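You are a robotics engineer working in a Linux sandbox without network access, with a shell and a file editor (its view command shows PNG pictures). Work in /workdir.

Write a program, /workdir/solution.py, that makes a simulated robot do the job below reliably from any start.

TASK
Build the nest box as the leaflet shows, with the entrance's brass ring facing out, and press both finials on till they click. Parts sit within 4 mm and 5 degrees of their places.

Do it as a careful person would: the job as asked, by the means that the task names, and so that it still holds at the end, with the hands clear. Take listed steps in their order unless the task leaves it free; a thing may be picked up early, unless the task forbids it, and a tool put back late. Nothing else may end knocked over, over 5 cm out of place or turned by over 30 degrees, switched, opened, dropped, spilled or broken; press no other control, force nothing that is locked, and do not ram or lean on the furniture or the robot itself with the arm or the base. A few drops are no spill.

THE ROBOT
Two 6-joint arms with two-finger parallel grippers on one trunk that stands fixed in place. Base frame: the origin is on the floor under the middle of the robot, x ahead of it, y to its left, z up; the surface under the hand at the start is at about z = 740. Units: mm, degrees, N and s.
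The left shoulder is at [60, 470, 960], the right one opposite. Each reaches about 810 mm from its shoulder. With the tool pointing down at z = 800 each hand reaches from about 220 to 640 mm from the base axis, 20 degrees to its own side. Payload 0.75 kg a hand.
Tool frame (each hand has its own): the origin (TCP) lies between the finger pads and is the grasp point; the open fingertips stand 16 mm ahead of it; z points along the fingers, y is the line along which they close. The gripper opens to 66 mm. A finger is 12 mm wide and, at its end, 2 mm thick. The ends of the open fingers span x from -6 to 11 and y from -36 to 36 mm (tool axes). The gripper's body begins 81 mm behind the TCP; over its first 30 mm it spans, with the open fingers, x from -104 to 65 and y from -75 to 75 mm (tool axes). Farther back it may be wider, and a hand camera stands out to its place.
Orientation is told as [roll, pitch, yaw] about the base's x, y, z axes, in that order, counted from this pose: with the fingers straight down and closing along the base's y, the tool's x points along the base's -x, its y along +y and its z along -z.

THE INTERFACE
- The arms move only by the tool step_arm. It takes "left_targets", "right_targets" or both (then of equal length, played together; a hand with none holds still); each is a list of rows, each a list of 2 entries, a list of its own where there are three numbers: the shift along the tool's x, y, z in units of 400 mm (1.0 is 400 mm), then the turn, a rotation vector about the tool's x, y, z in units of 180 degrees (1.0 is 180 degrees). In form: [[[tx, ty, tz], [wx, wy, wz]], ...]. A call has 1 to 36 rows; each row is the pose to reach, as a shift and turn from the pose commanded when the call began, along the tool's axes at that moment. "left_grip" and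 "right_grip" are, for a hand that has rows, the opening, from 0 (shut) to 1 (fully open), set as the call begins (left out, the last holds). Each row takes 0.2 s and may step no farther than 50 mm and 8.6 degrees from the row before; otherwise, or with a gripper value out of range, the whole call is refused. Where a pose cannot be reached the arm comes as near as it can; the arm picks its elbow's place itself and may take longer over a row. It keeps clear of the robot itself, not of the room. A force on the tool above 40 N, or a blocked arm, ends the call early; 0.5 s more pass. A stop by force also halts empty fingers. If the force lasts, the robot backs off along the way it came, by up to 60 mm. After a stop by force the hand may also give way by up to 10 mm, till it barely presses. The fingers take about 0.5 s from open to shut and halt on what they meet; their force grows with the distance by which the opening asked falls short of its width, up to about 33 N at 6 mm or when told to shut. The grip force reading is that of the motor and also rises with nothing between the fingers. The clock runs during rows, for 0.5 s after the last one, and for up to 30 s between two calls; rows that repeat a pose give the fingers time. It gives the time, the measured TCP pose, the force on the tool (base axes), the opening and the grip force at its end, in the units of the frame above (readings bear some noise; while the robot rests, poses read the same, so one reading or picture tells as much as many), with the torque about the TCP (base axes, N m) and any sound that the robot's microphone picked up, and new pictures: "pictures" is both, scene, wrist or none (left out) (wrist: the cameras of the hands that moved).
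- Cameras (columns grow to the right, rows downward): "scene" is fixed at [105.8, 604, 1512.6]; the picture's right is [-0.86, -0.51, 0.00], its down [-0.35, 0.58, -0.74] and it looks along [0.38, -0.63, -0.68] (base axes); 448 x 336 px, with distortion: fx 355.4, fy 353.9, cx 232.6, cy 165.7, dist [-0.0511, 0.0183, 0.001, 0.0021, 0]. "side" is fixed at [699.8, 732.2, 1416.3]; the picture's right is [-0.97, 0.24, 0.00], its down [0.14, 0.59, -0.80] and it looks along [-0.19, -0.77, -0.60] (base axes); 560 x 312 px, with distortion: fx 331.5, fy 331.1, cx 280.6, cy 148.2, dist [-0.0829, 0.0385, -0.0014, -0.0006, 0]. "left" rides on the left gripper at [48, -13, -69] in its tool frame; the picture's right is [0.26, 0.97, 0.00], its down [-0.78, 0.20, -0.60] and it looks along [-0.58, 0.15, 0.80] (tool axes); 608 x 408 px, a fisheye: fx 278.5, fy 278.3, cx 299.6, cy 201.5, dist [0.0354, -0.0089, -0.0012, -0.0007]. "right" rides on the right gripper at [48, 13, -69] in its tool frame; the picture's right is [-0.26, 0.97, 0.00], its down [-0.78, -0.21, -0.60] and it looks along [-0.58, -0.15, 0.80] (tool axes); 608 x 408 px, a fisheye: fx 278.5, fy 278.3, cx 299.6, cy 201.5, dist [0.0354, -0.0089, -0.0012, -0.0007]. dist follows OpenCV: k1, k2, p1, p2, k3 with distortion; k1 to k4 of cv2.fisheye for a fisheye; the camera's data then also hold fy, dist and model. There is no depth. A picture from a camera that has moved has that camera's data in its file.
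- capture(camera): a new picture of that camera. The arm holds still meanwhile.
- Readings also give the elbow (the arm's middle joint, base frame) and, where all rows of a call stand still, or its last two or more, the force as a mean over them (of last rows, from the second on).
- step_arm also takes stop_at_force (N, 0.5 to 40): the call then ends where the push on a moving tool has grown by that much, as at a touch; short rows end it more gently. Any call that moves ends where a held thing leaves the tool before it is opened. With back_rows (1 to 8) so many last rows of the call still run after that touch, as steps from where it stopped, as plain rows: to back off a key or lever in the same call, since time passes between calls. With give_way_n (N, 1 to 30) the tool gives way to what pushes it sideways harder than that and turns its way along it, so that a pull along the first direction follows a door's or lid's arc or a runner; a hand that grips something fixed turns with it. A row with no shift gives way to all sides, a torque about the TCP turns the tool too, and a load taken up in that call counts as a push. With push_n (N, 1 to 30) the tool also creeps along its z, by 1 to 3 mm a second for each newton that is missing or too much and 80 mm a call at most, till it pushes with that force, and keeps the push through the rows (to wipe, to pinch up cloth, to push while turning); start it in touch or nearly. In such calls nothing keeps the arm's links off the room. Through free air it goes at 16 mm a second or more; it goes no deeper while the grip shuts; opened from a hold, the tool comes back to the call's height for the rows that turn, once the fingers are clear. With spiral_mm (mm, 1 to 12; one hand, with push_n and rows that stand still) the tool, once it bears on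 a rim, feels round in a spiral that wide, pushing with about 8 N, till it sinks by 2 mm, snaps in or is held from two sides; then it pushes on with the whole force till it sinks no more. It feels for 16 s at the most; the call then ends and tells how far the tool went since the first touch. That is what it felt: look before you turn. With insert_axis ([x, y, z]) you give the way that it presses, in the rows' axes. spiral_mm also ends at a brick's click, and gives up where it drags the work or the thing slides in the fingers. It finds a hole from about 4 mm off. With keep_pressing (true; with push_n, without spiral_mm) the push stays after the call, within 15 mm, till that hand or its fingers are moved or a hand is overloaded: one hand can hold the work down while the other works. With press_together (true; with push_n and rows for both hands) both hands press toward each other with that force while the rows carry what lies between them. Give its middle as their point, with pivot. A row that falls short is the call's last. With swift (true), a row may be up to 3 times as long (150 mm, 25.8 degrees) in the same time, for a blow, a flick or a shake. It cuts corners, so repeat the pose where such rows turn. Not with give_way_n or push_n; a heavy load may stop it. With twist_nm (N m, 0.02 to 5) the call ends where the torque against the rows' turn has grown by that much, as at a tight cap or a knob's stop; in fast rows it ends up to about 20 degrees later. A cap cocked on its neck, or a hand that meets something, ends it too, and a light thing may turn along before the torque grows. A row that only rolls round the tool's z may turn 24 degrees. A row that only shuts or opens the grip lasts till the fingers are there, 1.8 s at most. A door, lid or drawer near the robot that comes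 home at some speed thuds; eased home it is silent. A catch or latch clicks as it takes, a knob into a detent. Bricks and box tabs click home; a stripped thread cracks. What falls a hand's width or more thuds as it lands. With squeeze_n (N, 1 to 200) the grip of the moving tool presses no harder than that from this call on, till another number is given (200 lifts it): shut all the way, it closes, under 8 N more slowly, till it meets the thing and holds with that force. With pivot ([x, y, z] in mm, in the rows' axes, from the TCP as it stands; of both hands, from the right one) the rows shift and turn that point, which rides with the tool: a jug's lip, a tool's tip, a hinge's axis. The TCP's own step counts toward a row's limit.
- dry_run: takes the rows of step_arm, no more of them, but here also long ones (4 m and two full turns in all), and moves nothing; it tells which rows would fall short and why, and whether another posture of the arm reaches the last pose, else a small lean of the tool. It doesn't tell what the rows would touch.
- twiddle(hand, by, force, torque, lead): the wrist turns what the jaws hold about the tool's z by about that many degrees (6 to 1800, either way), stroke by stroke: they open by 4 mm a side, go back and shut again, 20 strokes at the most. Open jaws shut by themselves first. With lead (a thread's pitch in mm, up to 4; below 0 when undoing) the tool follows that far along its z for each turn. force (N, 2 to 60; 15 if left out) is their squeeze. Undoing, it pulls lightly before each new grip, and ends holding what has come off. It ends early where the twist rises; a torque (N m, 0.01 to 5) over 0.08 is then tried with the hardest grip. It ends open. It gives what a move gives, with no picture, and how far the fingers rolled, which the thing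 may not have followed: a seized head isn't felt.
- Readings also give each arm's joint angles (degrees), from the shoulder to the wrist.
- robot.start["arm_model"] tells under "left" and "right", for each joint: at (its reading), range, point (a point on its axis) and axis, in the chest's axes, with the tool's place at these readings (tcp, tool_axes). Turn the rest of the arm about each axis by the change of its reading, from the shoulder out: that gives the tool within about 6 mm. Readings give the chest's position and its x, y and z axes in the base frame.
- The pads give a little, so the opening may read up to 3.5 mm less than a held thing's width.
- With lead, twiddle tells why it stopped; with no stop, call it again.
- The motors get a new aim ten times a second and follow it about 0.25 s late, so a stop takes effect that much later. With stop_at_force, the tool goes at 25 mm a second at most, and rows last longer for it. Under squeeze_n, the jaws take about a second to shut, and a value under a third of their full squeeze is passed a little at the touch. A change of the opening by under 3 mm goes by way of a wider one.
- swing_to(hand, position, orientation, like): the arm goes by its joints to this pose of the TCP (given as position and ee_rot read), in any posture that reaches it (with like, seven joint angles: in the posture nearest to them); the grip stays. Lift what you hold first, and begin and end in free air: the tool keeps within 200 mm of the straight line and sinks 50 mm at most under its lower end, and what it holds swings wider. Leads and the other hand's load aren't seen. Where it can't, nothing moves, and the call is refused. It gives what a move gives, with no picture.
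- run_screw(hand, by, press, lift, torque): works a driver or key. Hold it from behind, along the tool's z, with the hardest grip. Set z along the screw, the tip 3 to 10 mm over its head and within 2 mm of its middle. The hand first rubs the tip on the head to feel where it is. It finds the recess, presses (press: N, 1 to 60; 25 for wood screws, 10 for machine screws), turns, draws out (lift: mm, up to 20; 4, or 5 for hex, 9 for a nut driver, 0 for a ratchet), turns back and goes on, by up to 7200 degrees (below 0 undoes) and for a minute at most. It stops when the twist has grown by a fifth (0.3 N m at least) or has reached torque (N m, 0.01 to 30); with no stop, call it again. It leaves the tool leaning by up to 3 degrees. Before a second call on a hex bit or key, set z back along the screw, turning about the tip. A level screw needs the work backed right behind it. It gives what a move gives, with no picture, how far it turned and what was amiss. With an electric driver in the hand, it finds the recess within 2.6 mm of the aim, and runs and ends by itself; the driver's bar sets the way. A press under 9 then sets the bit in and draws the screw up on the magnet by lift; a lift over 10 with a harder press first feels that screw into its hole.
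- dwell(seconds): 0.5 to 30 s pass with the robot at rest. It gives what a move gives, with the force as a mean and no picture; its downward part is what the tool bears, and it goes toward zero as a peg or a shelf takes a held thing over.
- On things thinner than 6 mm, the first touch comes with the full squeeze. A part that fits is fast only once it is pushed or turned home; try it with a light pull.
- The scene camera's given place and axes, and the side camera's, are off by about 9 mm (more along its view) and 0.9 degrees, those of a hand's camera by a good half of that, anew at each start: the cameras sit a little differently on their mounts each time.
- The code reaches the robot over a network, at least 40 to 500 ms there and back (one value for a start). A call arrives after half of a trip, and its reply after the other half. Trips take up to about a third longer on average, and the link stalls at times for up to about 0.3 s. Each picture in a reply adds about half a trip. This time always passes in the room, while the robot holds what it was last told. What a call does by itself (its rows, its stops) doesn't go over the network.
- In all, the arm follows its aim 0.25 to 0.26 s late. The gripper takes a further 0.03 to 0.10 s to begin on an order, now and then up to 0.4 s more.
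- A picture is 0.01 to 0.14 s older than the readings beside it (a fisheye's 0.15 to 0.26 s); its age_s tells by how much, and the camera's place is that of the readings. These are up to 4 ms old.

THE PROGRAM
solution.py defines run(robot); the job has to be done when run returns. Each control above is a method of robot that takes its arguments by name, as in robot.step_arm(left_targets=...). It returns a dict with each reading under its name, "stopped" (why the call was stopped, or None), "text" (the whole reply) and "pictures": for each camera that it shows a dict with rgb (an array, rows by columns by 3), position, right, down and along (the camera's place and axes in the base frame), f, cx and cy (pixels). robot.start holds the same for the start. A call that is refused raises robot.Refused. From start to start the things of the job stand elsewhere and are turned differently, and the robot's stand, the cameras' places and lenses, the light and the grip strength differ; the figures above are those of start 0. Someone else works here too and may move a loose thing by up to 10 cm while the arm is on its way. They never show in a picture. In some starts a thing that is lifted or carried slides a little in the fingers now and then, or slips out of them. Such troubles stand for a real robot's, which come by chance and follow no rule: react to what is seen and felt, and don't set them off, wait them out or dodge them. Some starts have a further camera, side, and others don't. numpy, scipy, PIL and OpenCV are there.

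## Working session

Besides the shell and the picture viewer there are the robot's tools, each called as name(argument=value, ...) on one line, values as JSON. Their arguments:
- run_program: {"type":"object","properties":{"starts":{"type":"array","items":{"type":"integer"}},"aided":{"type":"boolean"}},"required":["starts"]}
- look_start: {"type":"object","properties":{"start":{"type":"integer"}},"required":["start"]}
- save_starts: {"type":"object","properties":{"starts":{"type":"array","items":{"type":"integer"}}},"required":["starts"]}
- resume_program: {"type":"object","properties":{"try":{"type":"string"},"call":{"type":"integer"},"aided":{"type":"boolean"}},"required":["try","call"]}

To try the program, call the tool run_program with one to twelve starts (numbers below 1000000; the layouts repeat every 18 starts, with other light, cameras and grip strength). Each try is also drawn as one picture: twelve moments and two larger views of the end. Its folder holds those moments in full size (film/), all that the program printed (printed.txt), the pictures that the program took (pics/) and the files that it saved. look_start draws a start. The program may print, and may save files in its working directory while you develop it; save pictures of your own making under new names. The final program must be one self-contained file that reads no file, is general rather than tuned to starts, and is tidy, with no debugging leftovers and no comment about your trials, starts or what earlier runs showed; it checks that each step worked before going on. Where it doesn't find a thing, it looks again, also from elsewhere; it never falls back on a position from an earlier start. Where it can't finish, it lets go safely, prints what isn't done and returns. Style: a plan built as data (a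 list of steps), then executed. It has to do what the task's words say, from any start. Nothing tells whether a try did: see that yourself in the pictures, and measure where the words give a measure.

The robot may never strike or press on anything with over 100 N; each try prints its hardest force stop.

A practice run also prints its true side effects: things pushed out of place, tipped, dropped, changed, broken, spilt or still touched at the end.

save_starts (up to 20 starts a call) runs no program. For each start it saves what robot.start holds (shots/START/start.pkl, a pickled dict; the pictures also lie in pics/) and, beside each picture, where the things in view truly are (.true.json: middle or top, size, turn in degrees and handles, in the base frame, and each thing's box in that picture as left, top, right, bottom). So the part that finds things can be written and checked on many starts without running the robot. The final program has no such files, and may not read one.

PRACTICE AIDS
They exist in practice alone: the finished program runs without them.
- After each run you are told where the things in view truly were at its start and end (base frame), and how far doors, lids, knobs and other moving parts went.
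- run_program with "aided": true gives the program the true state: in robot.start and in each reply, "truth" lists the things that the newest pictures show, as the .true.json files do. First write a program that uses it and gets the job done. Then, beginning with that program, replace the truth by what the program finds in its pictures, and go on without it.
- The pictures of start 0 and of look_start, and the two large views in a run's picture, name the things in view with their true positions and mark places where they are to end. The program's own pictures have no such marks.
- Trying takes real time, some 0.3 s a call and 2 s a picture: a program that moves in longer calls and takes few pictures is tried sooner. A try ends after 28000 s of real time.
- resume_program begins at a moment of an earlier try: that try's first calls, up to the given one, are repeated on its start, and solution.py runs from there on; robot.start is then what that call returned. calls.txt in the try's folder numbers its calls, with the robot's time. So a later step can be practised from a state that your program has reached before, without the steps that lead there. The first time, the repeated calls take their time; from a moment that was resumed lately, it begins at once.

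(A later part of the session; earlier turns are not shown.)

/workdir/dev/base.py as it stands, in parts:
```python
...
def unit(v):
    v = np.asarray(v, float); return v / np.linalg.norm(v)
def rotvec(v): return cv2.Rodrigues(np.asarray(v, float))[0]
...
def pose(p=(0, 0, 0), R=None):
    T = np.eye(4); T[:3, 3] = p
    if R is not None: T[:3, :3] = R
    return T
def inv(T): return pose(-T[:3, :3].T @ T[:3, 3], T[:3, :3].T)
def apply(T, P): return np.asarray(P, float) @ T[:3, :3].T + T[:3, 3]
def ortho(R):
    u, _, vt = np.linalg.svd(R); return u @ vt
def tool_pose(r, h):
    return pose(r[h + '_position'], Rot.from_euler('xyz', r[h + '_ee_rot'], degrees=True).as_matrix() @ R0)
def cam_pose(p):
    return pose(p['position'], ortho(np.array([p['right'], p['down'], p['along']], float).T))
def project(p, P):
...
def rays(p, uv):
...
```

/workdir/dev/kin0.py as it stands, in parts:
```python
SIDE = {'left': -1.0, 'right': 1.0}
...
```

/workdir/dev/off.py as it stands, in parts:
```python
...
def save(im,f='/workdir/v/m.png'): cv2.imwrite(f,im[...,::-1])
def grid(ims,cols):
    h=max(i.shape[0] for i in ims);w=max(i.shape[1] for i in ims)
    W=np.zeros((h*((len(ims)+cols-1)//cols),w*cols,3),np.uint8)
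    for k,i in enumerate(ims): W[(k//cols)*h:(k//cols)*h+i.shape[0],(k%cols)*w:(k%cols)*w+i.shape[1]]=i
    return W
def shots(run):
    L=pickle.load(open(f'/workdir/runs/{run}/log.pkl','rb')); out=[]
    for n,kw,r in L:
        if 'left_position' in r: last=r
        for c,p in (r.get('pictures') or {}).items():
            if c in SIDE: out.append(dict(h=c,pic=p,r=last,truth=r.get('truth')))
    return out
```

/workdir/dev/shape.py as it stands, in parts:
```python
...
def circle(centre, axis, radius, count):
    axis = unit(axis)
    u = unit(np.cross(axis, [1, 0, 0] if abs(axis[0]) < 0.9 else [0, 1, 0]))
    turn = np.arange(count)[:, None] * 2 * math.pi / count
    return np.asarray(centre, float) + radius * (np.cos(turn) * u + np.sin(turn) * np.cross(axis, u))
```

View /workdir/start0/pics/000_scene.png

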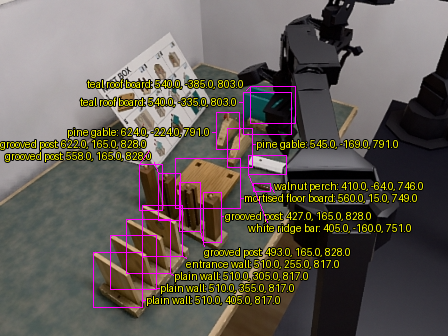

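```bash
cd /workdir; ls v pics start0/pics runs/003_start1 runs/003_start1/pics | head -120; cat dev/mont.py; cat dev/a4.py dev/a5.py
```

```text
pics:

runs/003_start1:
calls.txt
film
film.png
log.pkl
pics
printed.txt
solution.py

runs/003_start1/pics:
000_left.json
000_left.png
000_right.json
000_right.png
000_scene.json
000_scene.png
000_side.json
000_side.png
002_right.json
002_right.png
004_right.json
004_right.png
007_right.json
007_right.png
009_right.json
009_right.png
011_right.json
011_right.png
014_right.json
014_right.png
016_right.json
016_right.png
019_right.json
019_right.png
021_right.json
021_right.png
023_right.json
023_right.png
026_right.json
026_right.png
028_right.json
028_right.png
030_right.json
030_right.png
034_right.json
034_right.png
036_right.json
036_right.png
039_right.json
039_right.png
041_right.json
041_right.png
043_right.json
043_right.png
046_right.json
046_right.png
050_right.json
050_right.png
052_left.json
052_left.png
054_left.json
054_left.png
057_left.json
057_left.png
059_left.json
059_left.png
061_left.json
061_left.png
064_left.json
064_left.png
066_left.json
066_left.png
069_left.json
069_left.png
071_left.json
071_left.png
074_left.json
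074_left.png
076_left.json
076_left.png
078_left.json
078_left.png

start0/pics:
000_left.json
000_left.png
000_right.json
000_right.png
000_scene.json
000_scene.png
000_side.json
000_side.png

v:
all_scene.png
all_side.png
left.png
m.png
m2.png
m3.png
right.png
scene.png
side.png
import sys
from PIL import Image, ImageDraw
def mont(files, out, cols=3, scale=1.0, crop=None):
    ims=[Image.open(f).convert('RGB') for f in files]
    if crop: ims=[i.crop(crop) for i in ims]
    w=int(max(i.width for i in ims)*scale); h=int(max(i.height for i in ims)*scale)
    W=Image.new('RGB',(w*cols,h*((len(ims)+cols-1)//cols)))
    for k,(i,f) in enumerate(zip(ims,files)):
        i=i.resize((int(i.width*scale),int(i.height*scale)),Image.LANCZOS)
        ImageDraw.Draw(i).text((3,3),f.split('/')[-1],fill=(255,255,0))
        W.paste(i,((k%cols)*w,(k//cols)*h))
    W.save(out)
if __name__=='__main__':
    mont(sys.argv[4:],sys.argv[1],int(sys.argv[2]),float(sys.argv[3]))
from off import *
from scipy.optimize import least_squares
sh=shots('003_start1'); P,sc,Cs=pickle.load(open('b3b.pkl','rb'))
for h in SIDE:
    Xs=[inv(tool_pose(s['r'],h))@cam_pose(s['pic']) for s in sh if s['h']==h]
    X=pose(np.mean([x[:3,3] for x in Xs],0),ortho(np.mean([x[:3,:3] for x in Xs],0))); print(h,X.round(5),np.std([x[:3,3] for x in Xs],0))
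    D=[(ik(h,cam_pose(s['pic'])@inv(X)),C,i) for i,(s,C) in enumerate(zip(sh,Cs)) if s['h']==h and i not in (14,17)]
    def sag(q):
        r2=UPPER*math.sin(math.radians(q[1]+BEND)); r3=FORE*math.sin(math.radians(q[1]+q[2])); T=fk(h,[0,*q[1:]]); z=T[:3,2]*200
        ax=ry(q[1]+q[2]); 
        t5=np.cross(z,[0,0,-1])@ax[:,2]*SIDE[h]; t6=np.cross(z,[0,0,-1])@(ax@rz(SIDE[h]*q[3]))[:,1]
        return np.array([0,(r2*1.6+r3+.3*z[0])/600,(r3+.3*z[0])/300,t5/200,t6/200,0])
    def model(x,q):
        B=pose(SHOULDER[h])@pose(x[18:21],rotvec(np.radians(x[21:24])))@pose(-SHOULDER[h])
        return B@fk(h,q+x[:6]+x[6:12]*sag(q))@pose(x[12:15],rotvec(np.radians(x[15:18])))@X
    for name,sig in (('off+tool',[3]*6+[1e-3]*6+[10]*3+[1]*3+[1e-3]*6),('+sag',[3]*6+[2]*6+[10]*3+[1]*3+[1e-3]*6),('+base',[3]*6+[2]*6+[10]*3+[1]*3+[3]*3+[.5]*3)):
        def res(x):
            o=[]
            for q,C,i in D:
                M=model(x,q); o+=list((C[:3,3]-M[:3,3])/.5)+list(np.degrees(logrot(C[:3,:3]@M[:3,:3].T))/.15)
            return np.r_[o,x/sig]
        r=least_squares(res,np.zeros(24),x_scale=np.array(sig)); e=r.fun[:-24].reshape(-1,6)*([.5]*3+[.15]*3)
        print(name,r.x.round(2),'rms',np.sqrt((e**2).mean(0)).round(2))
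    print(np.c_[[d[2] for d in D],e.round(2)])
from off import *
import sys
from scipy.optimize import least_squares
L=pickle.load(open('../runs/'+sys.argv[2]+'/log.pkl','rb'))
print([i for i,l in enumerate(L) if 'out of reach' in l[2]['text']])
am=L[0][2]['arm_model']['left']; p=np.array(am['point']); print(np.linalg.norm(p[3]-p[1]),np.linalg.norm(p[5]-p[3]),np.linalg.norm(am['tcp']-p[5]))
def jac(h,q):
    T=fk(h,q); J=[]
    for d in np.eye(6)*.01:
        U=fk(h,q+d); J.append(np.r_[(U[:3,3]-T[:3,3])/1000,logrot(U[:3,:3]@T[:3,:3].T)]/math.radians(.01))
    return np.array(J)
h=sys.argv[1]
cmd=tool_pose(L[0][2],h); D=[]
for i,(n,kw,r) in enumerate(L):
    if n=='step_arm' and h+'_targets' in kw:
        t,w=kw[h+'_targets'][-1]; cmd=cmd@pose(np.array(t)*400,rotvec(np.array(w)*math.pi))
    elif n=='swing_to' and kw['hand']==h: cmd=pose(cmd[:3,3],R0)
    elif n!='dwell': continue
    if i<int(sys.argv[3]): continue
    q=np.array(r[h+'_joint angles'])[[0,1,3,4,5,6]]
    F=r.get(h+'_mean force',r[h+'_force'])
    D.append((i,cmd,q,jac(h,q)@np.r_[F,r[h+'_wrist_torque']],tool_pose(r,h)))
def errs(x):
    E=pose(x[:3],rotvec(np.radians(x[3:6])))
    return np.array([q-ik(h,E@c) for i,c,q,t,T in D])
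tau=np.array([d[3] for d in D])
def res(x): return (errs(x)-tau*x[6:12]).ravel()
r=least_squares(res,np.zeros(12)); print(r.x.round(2),np.sqrt((r.fun.reshape(-1,6)**2).mean(0)).round(2))
e=errs(r.x)
for k,d in enumerate(D):
    if k<67: print(d[0],d[2],e[k].round(2),d[3].round(2))
print()
E=pose(r.x[:3],rotvec(np.radians(r.x[3:6])))
for k,d in enumerate(D[:33]):
    C=E@d[1]; R=L[d[0]][2]; print(d[0],R['time'],(ik(h,C)-ik(h,E@D[0][1])).round(2),(ik(h,d[4])-ik(h,E@D[0][1])).round(2),(d[4][:3,3]-C[:3,3]).round(1),R[h+'_force'],R[h+'_wrist_torque'])
```

View /workdir/v/m2.png

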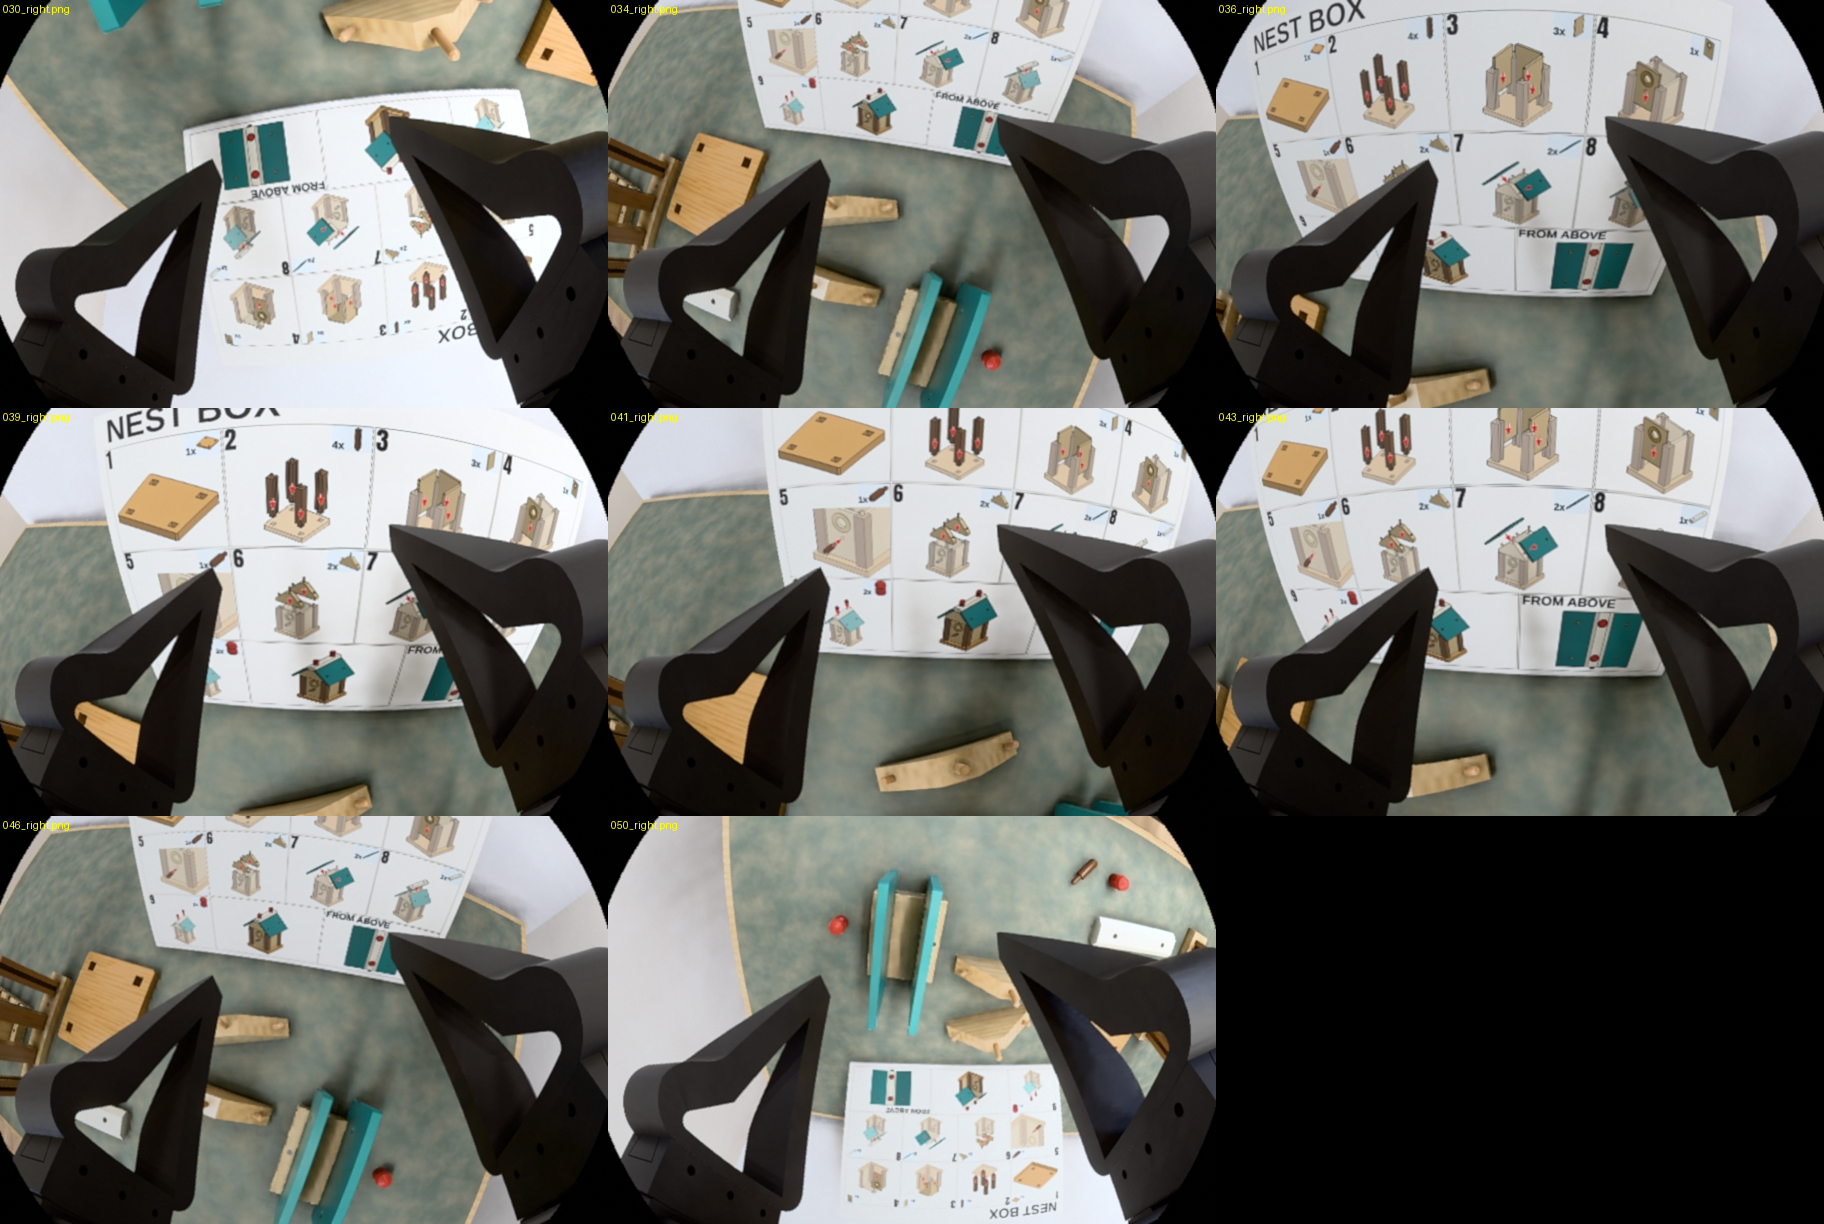

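```bash
cd /workdir; python dev/mont.py v/m.png 3 1.0 runs/003_start1/pics/0{02,07,11,16,21,26,30,36,41}_right.png; python -c "
import pickle
P,sc,Cs=pickle.load(open('dev/b3b.pkl','rb')); print({k:round(v,2) for k,v in P.items()})"
```

```text
{'pitch': np.float64(55.96), 'mort': np.float64(7.96), 'fch': np.float64(3.97), 'ptop': np.float64(142.12), 'gw': np.float64(4.25), 'gd': np.float64(6.02), 'dr': np.float64(3.91), 'dh': np.float64(9.48), 'dtip': np.float64(2.16), 'ww': np.float64(47.38), 'wh': np.float64(139.36), 'wt': np.float64(4.1), 'wch': np.float64(1.54), 'ringz': np.float64(102.39), 'ringr': np.float64(25.31), 'holer': np.float64(13.45), 'perchz': np.float64(60.49), 'perchr': np.float64(3.63), 'gh0': np.float64(15.88), 'gh1': np.float64(71.02), 'gtw': np.float64(15.05), 'gdr': np.float64(3.84), 'gdh': np.float64(100.13), 'gdt': np.float64(2.87), 'pegs': np.float64(22.8), 'pegh': np.float64(15.84), 'pegr': np.float64(3.8), 'pegt': np.float64(1.39), 'rhy': np.float64(55.63), 'rhz': np.float64(50.31), 'rhr': np.float64(0.19), 'rtw': np.float64(14.09), 'rsh': np.float64(12.75), 'rbot': np.float64(9.09), 'rbw': np.float64(12.9), 'rhole': np.float64(3.87), 'rhx': np.float64(55.94), 'f0': np.float64(10.61), 'f1': np.float64(11.52), 'f2': np.float64(6.0), 'f3': np.float64(13.7), 'f4': np.float64(11.7), 'f5': np.float64(20.68), 'f6': np.float64(9.87), 'f7': np.float64(27.89), 'f8': np.float64(33.0), 'pc1': np.float64(6.58), 'pc2': np.float64(16.36), 'pc3': np.float64(46.23), 'pc4': np.float64(3.63), 'pc5': np.float64(4.49), 'prx': np.float64(125.2), 'pry': np.float64(25.24), 'prz': np.float64(19.75), 'wrx': np.float64(55.01), 'wry': np.float64(96.27), 'wrz': np.float64(28.04), 'rrx': np.float64(60.04), 'rry': np.float64(46.88), 'rrz': np.float64(28.33)}
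```

View /workdir/v/m.png

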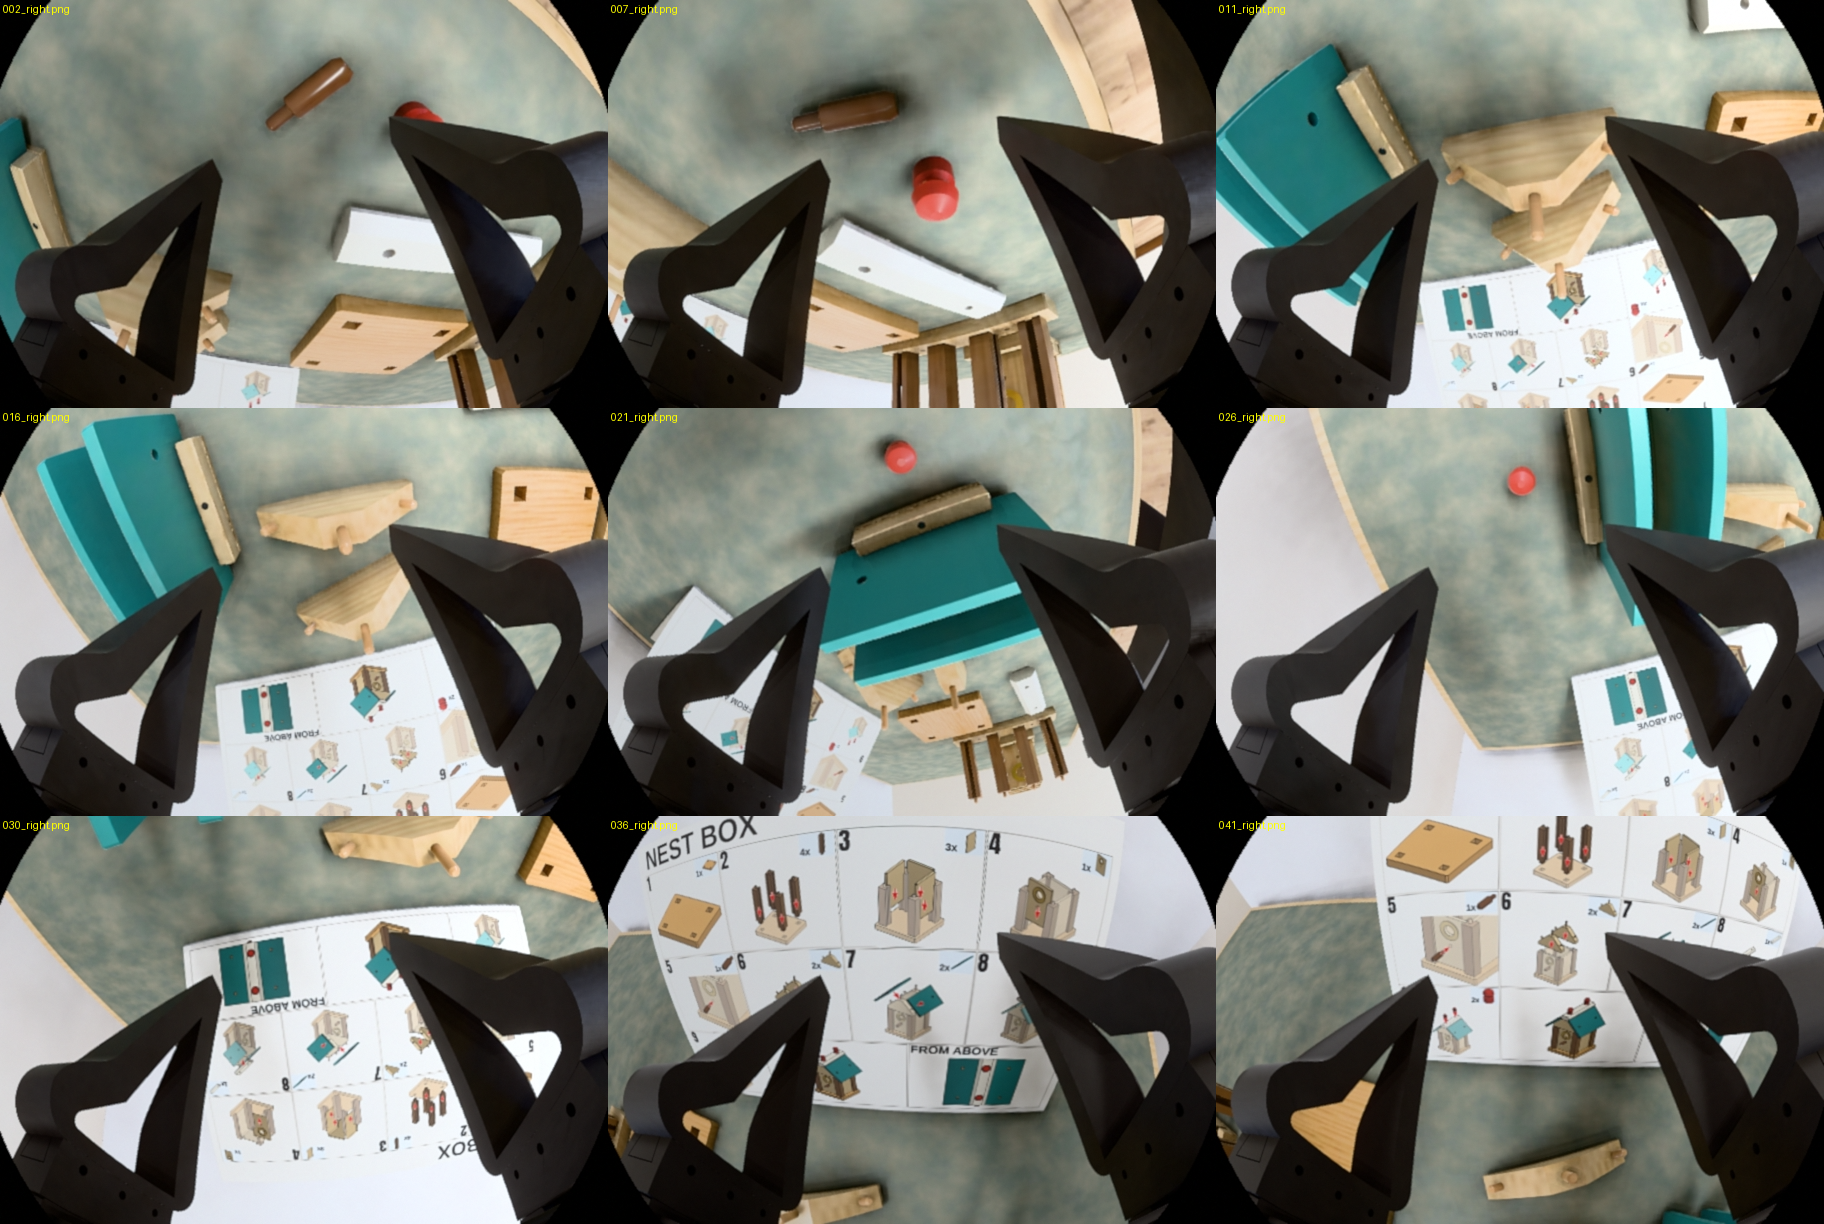

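```bash
cd /workdir/dev; cat > f1.py <<'E'
from off import *
sh=shots('004_start1')+shots('004_start3')
print([(s['h'],s['r'][s['h']+'_gripper_width']) for s in sh])
def gam(i): return (255*(i/255.)**0.5).astype(np.uint8)
ims=[gam(s['pic']['rgb']) for s in sh if s['h']=='right'][:6]+[gam(s['pic']['rgb']) for s in sh if s['h']=='left'][6:12:2]
save(grid(ims,3))
E
python f1.py
```

```text
[('right', 66.2), ('left', 66.1), ('left', 66.1), ('left', 50.0), ('left', 32.9), ('left', 19.9), ('left', 7.9), ('left', 0.0), ('right', 66.2), ('right', 50.1), ('right', 33.1), ('right', 19.9), ('right', 7.5), ('right', 0.1), ('right', 65.9), ('left', 65.7), ('left', 65.7), ('left', 50.1), ('left', 33.1), ('left', 19.8), ('left', 7.8), ('left', 0.3), ('right', 65.9), ('right', 49.9), ('right', 33.0), ('right', 20.2), ('right', 7.7), ('right', 0.0)]
```

View /workdir/v/m.png

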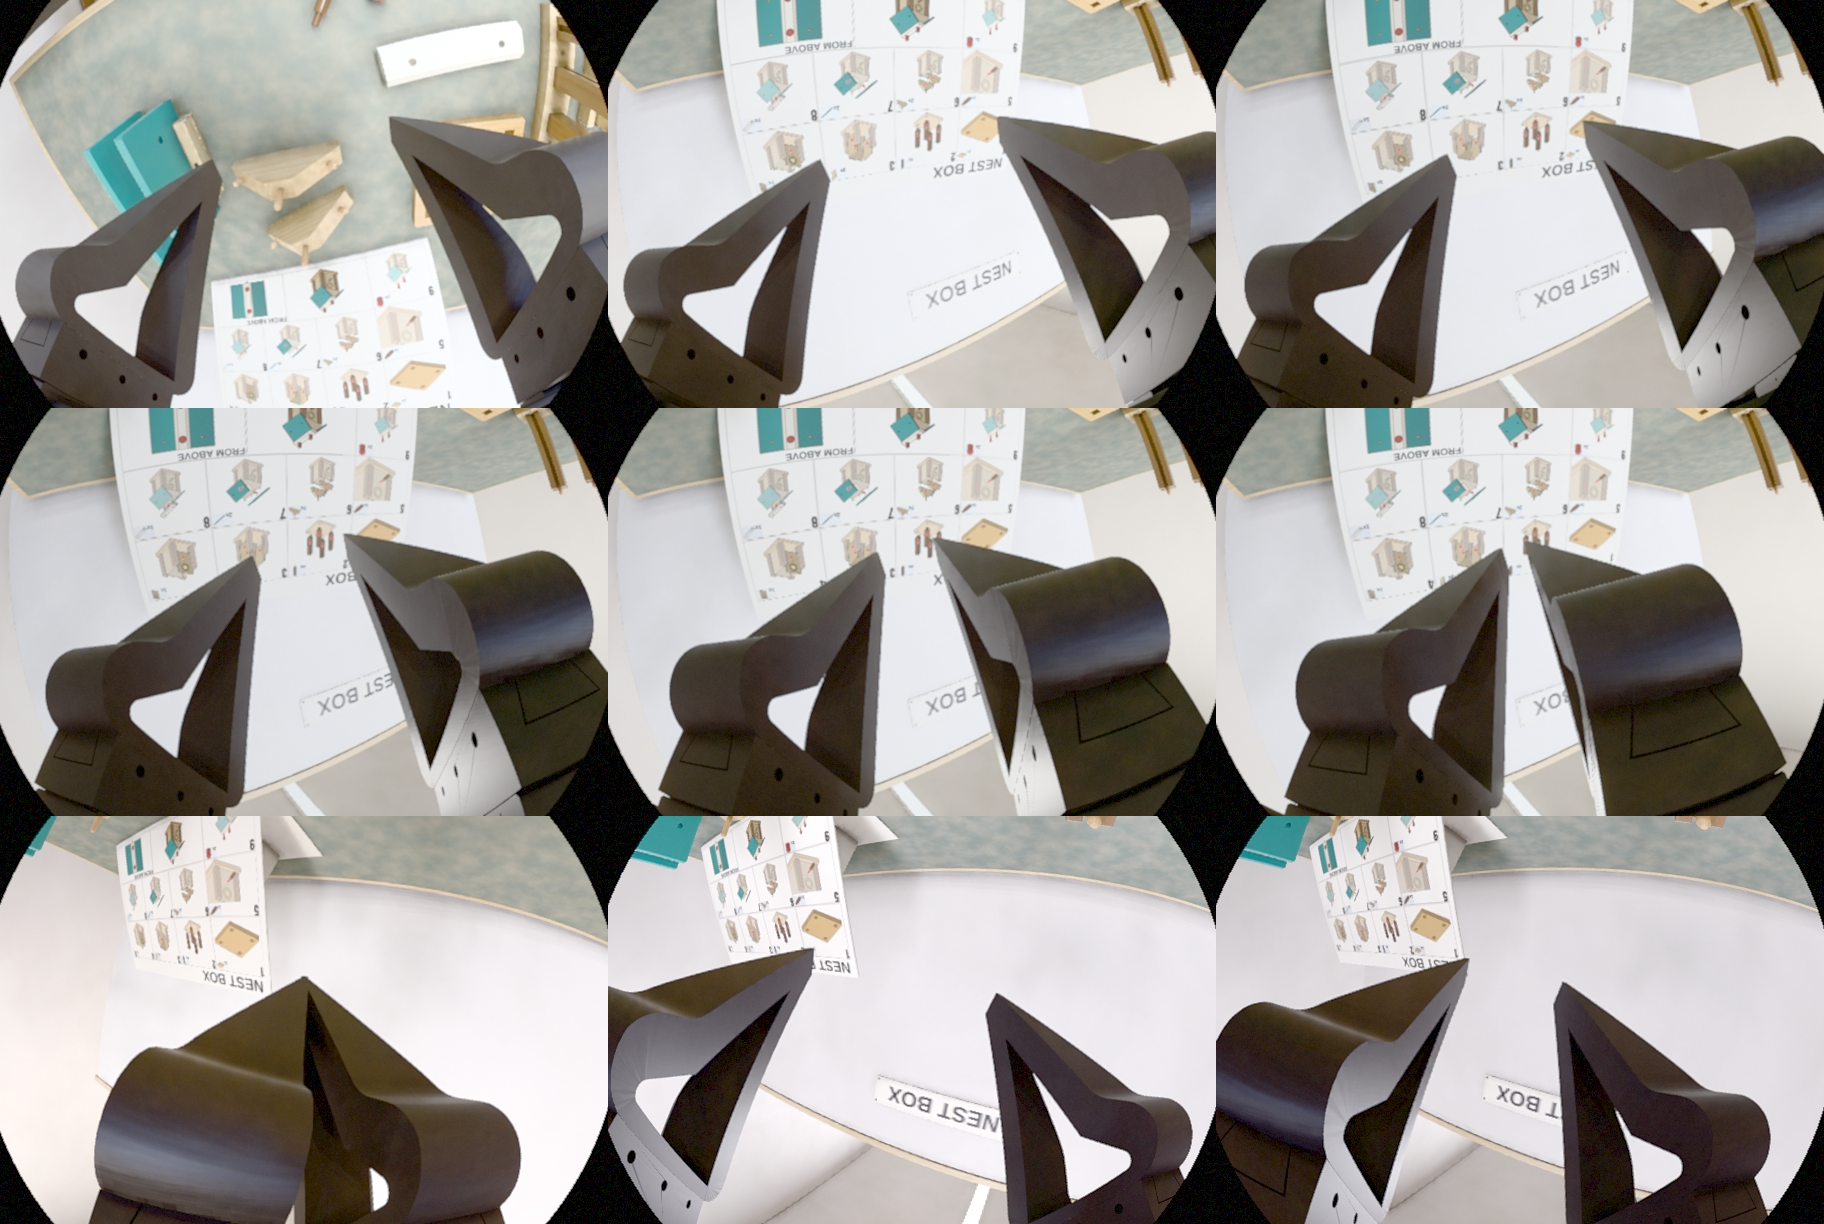

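View /workdir/v/all_scene.png

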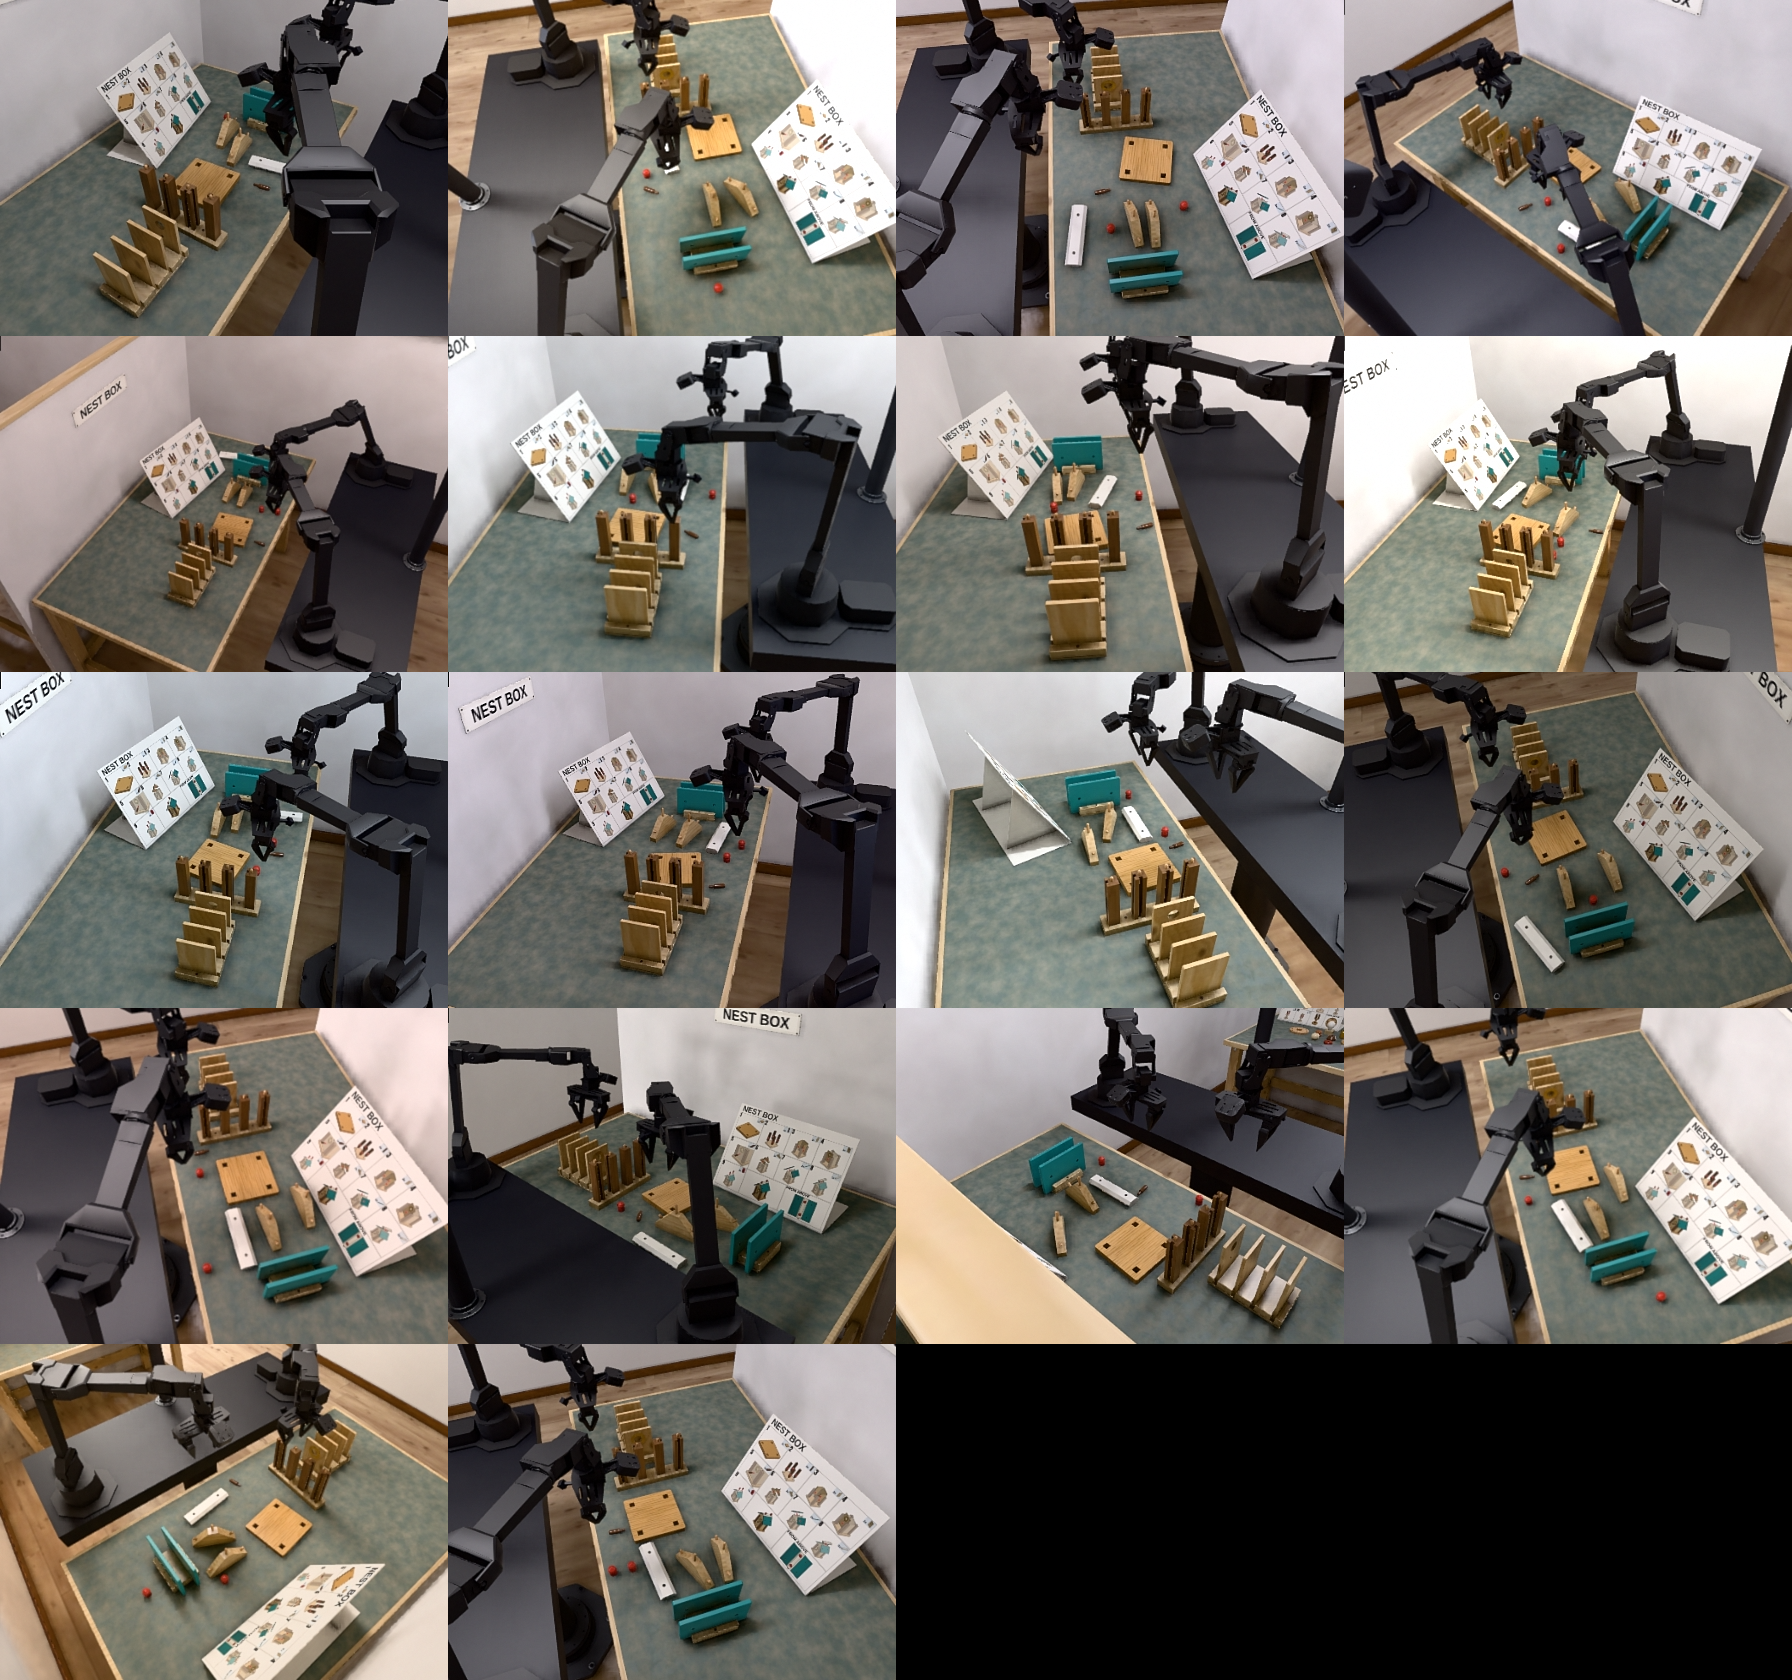

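```bash
cd /workdir/dev; cat > f2.py <<'E'
from off import *
from scipy.optimize import least_squares
D=[]
for g,run in enumerate(('004_start1','004_start3')):
    for s in shots(run)[2:]: D.append((f'{run[9:]}{s["h"]}',s['h'],s['pic'],s['r'],1))
for k in range(18):
    st=pickle.load(open(f'../shots/{k}/start.pkl','rb'))
    for h in SIDE: D.append((f'{k}{h}',h,st['pictures'][h],st,0))
XN={}
for h in SIDE:
    Xs=[inv(tool_pose(r,h))@cam_pose(p) for g,hh,p,r,_ in D if hh==h]
    XN[h]=pose(np.mean([x[:3,3] for x in Xs],0),ortho(np.mean([x[:3,:3] for x in Xs],0))); print(XN[h].round(4),np.std([x[:3,3] for x in Xs],0))
pickle.dump((D,XN),open('fing.pkl','wb'))
# inner faces back-projected on the planes y=+-w/2
ims=[]
for i in (6,8,9,12,14,15):
    g,h,p,r,_=D[i]; w=r[h+'_gripper_width']; s=-SIDE[h]
    x,z=np.meshgrid(np.arange(50,-40,-.25),np.arange(25,-90,-.25)); Pn=np.stack([x,x*0+s*w/2,z],-1)
    uv=project(p,apply(inv(XN[h]),Pn)).astype(np.float32); im=cv2.remap((255*(p['rgb']/255.)**.5).astype(np.uint8),uv[...,0],uv[...,1],cv2.INTER_LINEAR)
    im[20::40,::3]=(255,0,0); im[::3,::40]=(255,0,0); im[100,:]=(0,255,0); im[:,200]=(0,255,0); ims.append(im)
save(grid(ims,3))
E
python f2.py
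```

```text
[[  0.256   -0.7757  -0.5769  47.6781]
 [  0.9667   0.2053   0.1528 -12.736 ]
 [ -0.0001  -0.5968   0.8024 -69.7466]
 [  0.       0.       0.       1.    ]] [0.29718368 0.26181289 0.19361305]
[[ -0.2558  -0.7757  -0.577   47.7201]
 [  0.9667  -0.2051  -0.1528  12.6561]
 [  0.0002  -0.5969   0.8023 -68.5448]
 [  0.       0.       0.       1.    ]] [0.43869847 0.54159643 0.41866152]
```

View /workdir/v/m.png

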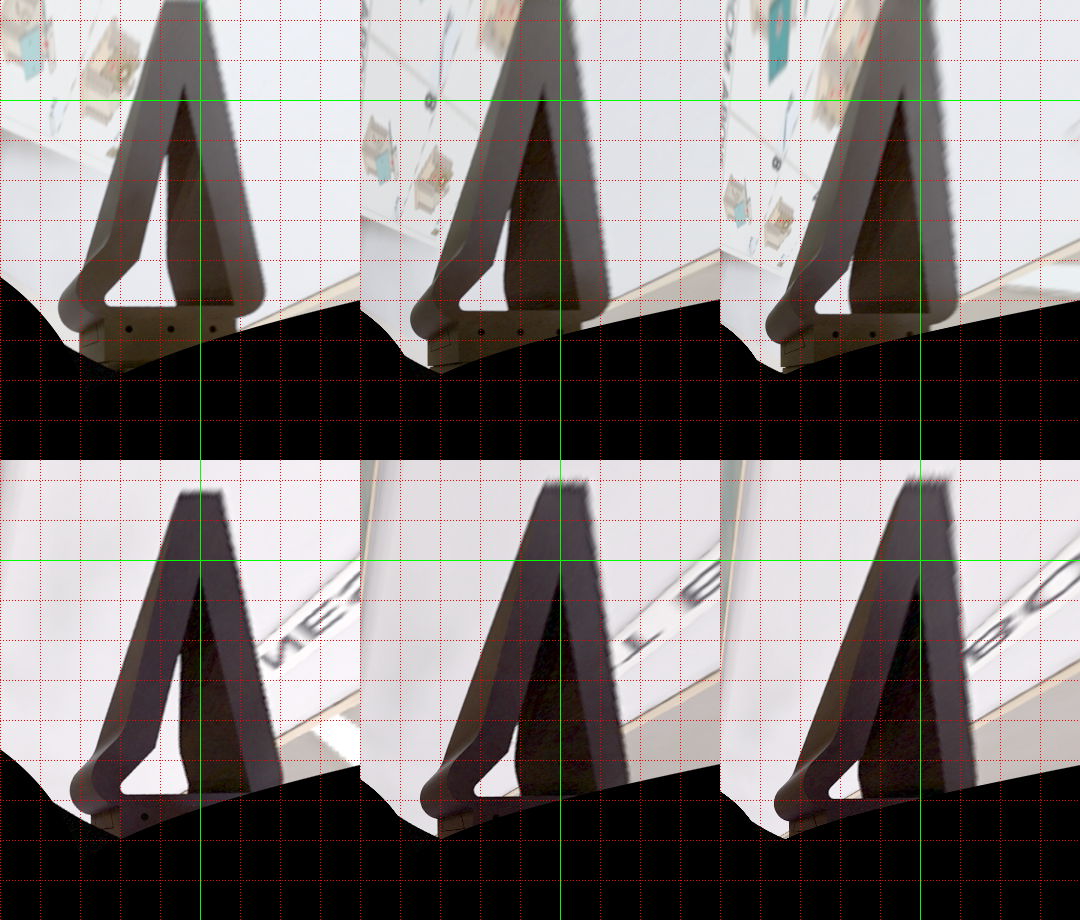

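```bash
cd /workdir/dev; cat > f3.py <<'E'
from off import *
from scipy.optimize import least_squares
from scipy.sparse import lil_matrix
D,XN=pickle.load(open('fing.pkl','rb'))
def contour(p,clean):
    g=cv2.GaussianBlur(p['rgb'].max(2).astype(np.float32),(0,0),.6)
    m=(g<(120 if clean else 85)).astype(np.uint8)
    u,v=np.meshgrid(np.arange(608),np.arange(408)); ins=np.hypot(u-p['cx'],v-p['cy'])<292
    m&=ins; n,lab,st,_=cv2.connectedComponentsWithStats(m); m=(st[lab,4]>4000)&(m>0)
    cs,_=cv2.findContours(m.astype(np.uint8),cv2.RETR_EXTERNAL,cv2.CHAIN_APPROX_NONE); c=np.vstack(cs)[::5,0].astype(np.float32)
    c=c[(np.hypot(c[:,0]-p['cx'],c[:,1]-p['cy'])<286)&(c[:,1]<400)]
    gx=cv2.Sobel(g,-1,1,0); gy=cv2.Sobel(g,-1,0,1); i=c.astype(int); n=np.stack([gx[i[:,1],i[:,0]],gy[i[:,1],i[:,0]]],1); n/=np.linalg.norm(n,axis=1,keepdims=True)+1e-6
    r=np.arange(-2.5,2.6,.25,dtype=np.float32); q=c[:,None]+n[:,None]*r[None,:,None]
    pr=cv2.remap(g,q[...,0],q[...,1],cv2.INTER_CUBIC); d=np.maximum(np.diff(pr,axis=1),0)**2; off=(d*(r[1:]-.125)).sum(1)/(d.sum(1)+1e-6)
    ok=(pr[:,-1]-pr[:,0])>40
    return (c+n*off[:,None])[ok]
C=[contour(p,cl) for g,h,p,r,cl in D]; RY=[rays(d[2],c) for d,c in zip(D,C)]
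names='ax bx cx cz dx dz ex ey ez fx fy fz ty lx lz lr ly0 ly1 gx gz gy hx hy hz tz cy'.split()
x0=np.array([5.5,-5.5,-20,-55, 22,-40, 20,18,-40, -15,20,-55, 1.5, 22,-52,8,0,22, 26,-60,22, 30,26,-80,16,0.])
def model(x):
    g=type('o',(),dict(zip(names,x)))
    w=[(g.ax,0,g.tz),(g.bx,0,g.tz),(g.ax,g.ty,g.tz),(g.bx,g.ty,g.tz),(g.cx,g.cy,-55),(g.dx,g.cy,-40),(g.ex,g.ey,-40),(-10,15,-55),(20,0,-55)]
    a=np.radians(np.arange(0,360,15)); l=[(g.lx+g.lr*np.cos(t),y,g.lz+g.lr*np.sin(t)) for t in a for y in (g.ly0,g.ly1)]
    b=[(g.gx,0,-56),(g.gx,g.gy,-56),(g.hx,g.hy,-80),(g.hx,0,-80),(g.fx,0,-56),(g.fx,0,-80),(0,20,-56),(0,20,-80)]
    return [np.array(k,float) for k in (w,l,b)]
G=sorted({d[0] for d in D})
def mount(h,m): return pose(m[:3])@pose(XN[h][:3,3],rotvec(np.radians(m[3:]))@XN[h][:3,:3])
def dist(H,X,w,R):
    o=np.full(len(R),9.)
    for s in (1,-1):
        for V in H:
            Q=apply(inv(X),(V+[0,w/2,0])*[1,s,1]); Q/=np.linalg.norm(Q,axis=1,keepdims=True)
            m=unit(Q.mean(0)); u=unit(np.cross(m,[0,1,0])); v=np.cross(m,u)
            k=cv2.convexHull((np.c_[Q@u,Q@v]/(Q@m)[:,None]*1000).astype(np.float32),returnPoints=False)[:,0]
            N=np.cross(Q[k],Q[np.roll(k,-1)]); N/=np.linalg.norm(N,axis=1,keepdims=True)+1e-12; N*=-np.sign(N@m)[:,None]
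            o=np.minimum(o,(R@N.T).max(1))
    return o*278
n=len(x0); sig=np.full(n,10.); sig[[names.index(k) for k in ('tz',)]]=5
def res(x):
    H=model(x[:n]); o=[]
    for d,R in zip(D,RY):
        k=n+6*G.index(d[0]); o.append(dist(H,mount(d[1],x[k:k+6]),d[3][d[1]+'_gripper_width'],R))
    return np.concatenate(o+[(x[:n]-x0)/sig,(x[n:].reshape(-1,6)/[3,3,3,.3,.3,.3]).ravel()])
x=np.r_[x0,np.zeros(6*len(G))]; N=sum(map(len,RY)); sp=lil_matrix((N+len(x),len(x))); o=0
for d,R in zip(D,RY):
    k=n+6*G.index(d[0]); sp[o:o+len(R),:n]=1; sp[o:o+len(R),k:k+6]=1; o+=len(R)
for i in range(len(x)): sp[N+i,i]=1
sp=sp.toarray()>0
for f in (10,4,2,1,1,.7):
  for it in range(5):
    r=res(x); J=np.zeros((len(r),len(x)))
    for i in range(n): e=np.zeros(len(x)); e[i]=.02; J[:,i]=(res(x+e)-r)/.02
    for i in range(6):
        e=np.zeros(len(x)); e[n+i::6]=.02; J[:,n+i::6]=((res(x+e)-r)/.02)[:,None]*sp[:,n+i::6]
    w=np.ones(len(r)); w[:N]=.2/(1+(r[:N]/f)**2)**(2 if f<4 else 1)/f**2
    x-=np.linalg.solve((J*w[:,None]).T@J+.05*np.eye(len(x)),(J*w[:,None]).T@r)
  print(f,np.mean(np.abs(r[:N])<.5).round(2),np.median(np.abs(r[:N])).round(2))
print({k:float(round(v,2)) for k,v in zip(names,x)})
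M=x[n:].reshape(-1,6)
for h in SIDE: m=M[[h in g for g in G]]; print(h,m.mean(0).round(2),m.std(0).round(2))
print({g:M[i].round(2) for i,g in enumerate(G) if g in('1left','1right')})
ims=[];H=model(x[:n])
for i in (0,6,8,10,13,15):
    d=D[i];k=n+6*G.index(d[0]); e=dist(H,mount(d[1],x[k:k+6]),d[3][d[1]+'_gripper_width'],RY[i]); im=d[2]['rgb'].copy()
    for c,v in zip(C[i],e): cv2.circle(im,(int(c[0]),int(c[1])),2,(0,200,0) if abs(v)<.6 else (255,0,0) if v>0 else (0,0,255),-1)
    ims.append(im)
save(grid(ims,3))
E
time python f3.py
```

```text
10 0.04 6.26
4 0.14 2.61
2 0.33 1.85
1 0.41 1.73
1 0.42 1.79
0.7 0.43 1.88
{'ax': 8.33, 'bx': 1.03, 'cx': -25.65, 'cz': -55.0, 'dx': 22.0, 'dz': -40.0, 'ex': 20.18, 'ey': 25.74, 'ez': -40.0, 'fx': -0.31, 'fy': 20.0, 'fz': -55.0, 'ty': -0.39, 'lx': 18.63, 'lz': -51.2, 'lr': 9.84, 'ly0': 17.19, 'ly1': 25.77, 'gx': 6.13, 'gz': -60.0, 'gy': 37.61, 'hx': 34.89, 'hy': 16.74, 'hz': -80.0, 'tz': 19.19, 'cy': 7.01}
left [ 0.43  0.56 -1.58 -0.03 -0.03 -0.04] [3.71 3.12 3.19 0.15 0.2  0.24]
right [-0.01  0.31 -2.7   0.01 -0.   -0.03] [3.88 2.59 3.34 0.17 0.14 0.21]
{'1left': array([ 2.5 , -0.51,  2.77, -0.12,  0.45, -0.43]), '1right': array([-0.6 , -1.11, -7.78,  0.24, -0.11, -0.05])}
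real	3m0.968s
user	3m5.235s
sys	0m0.565s
```

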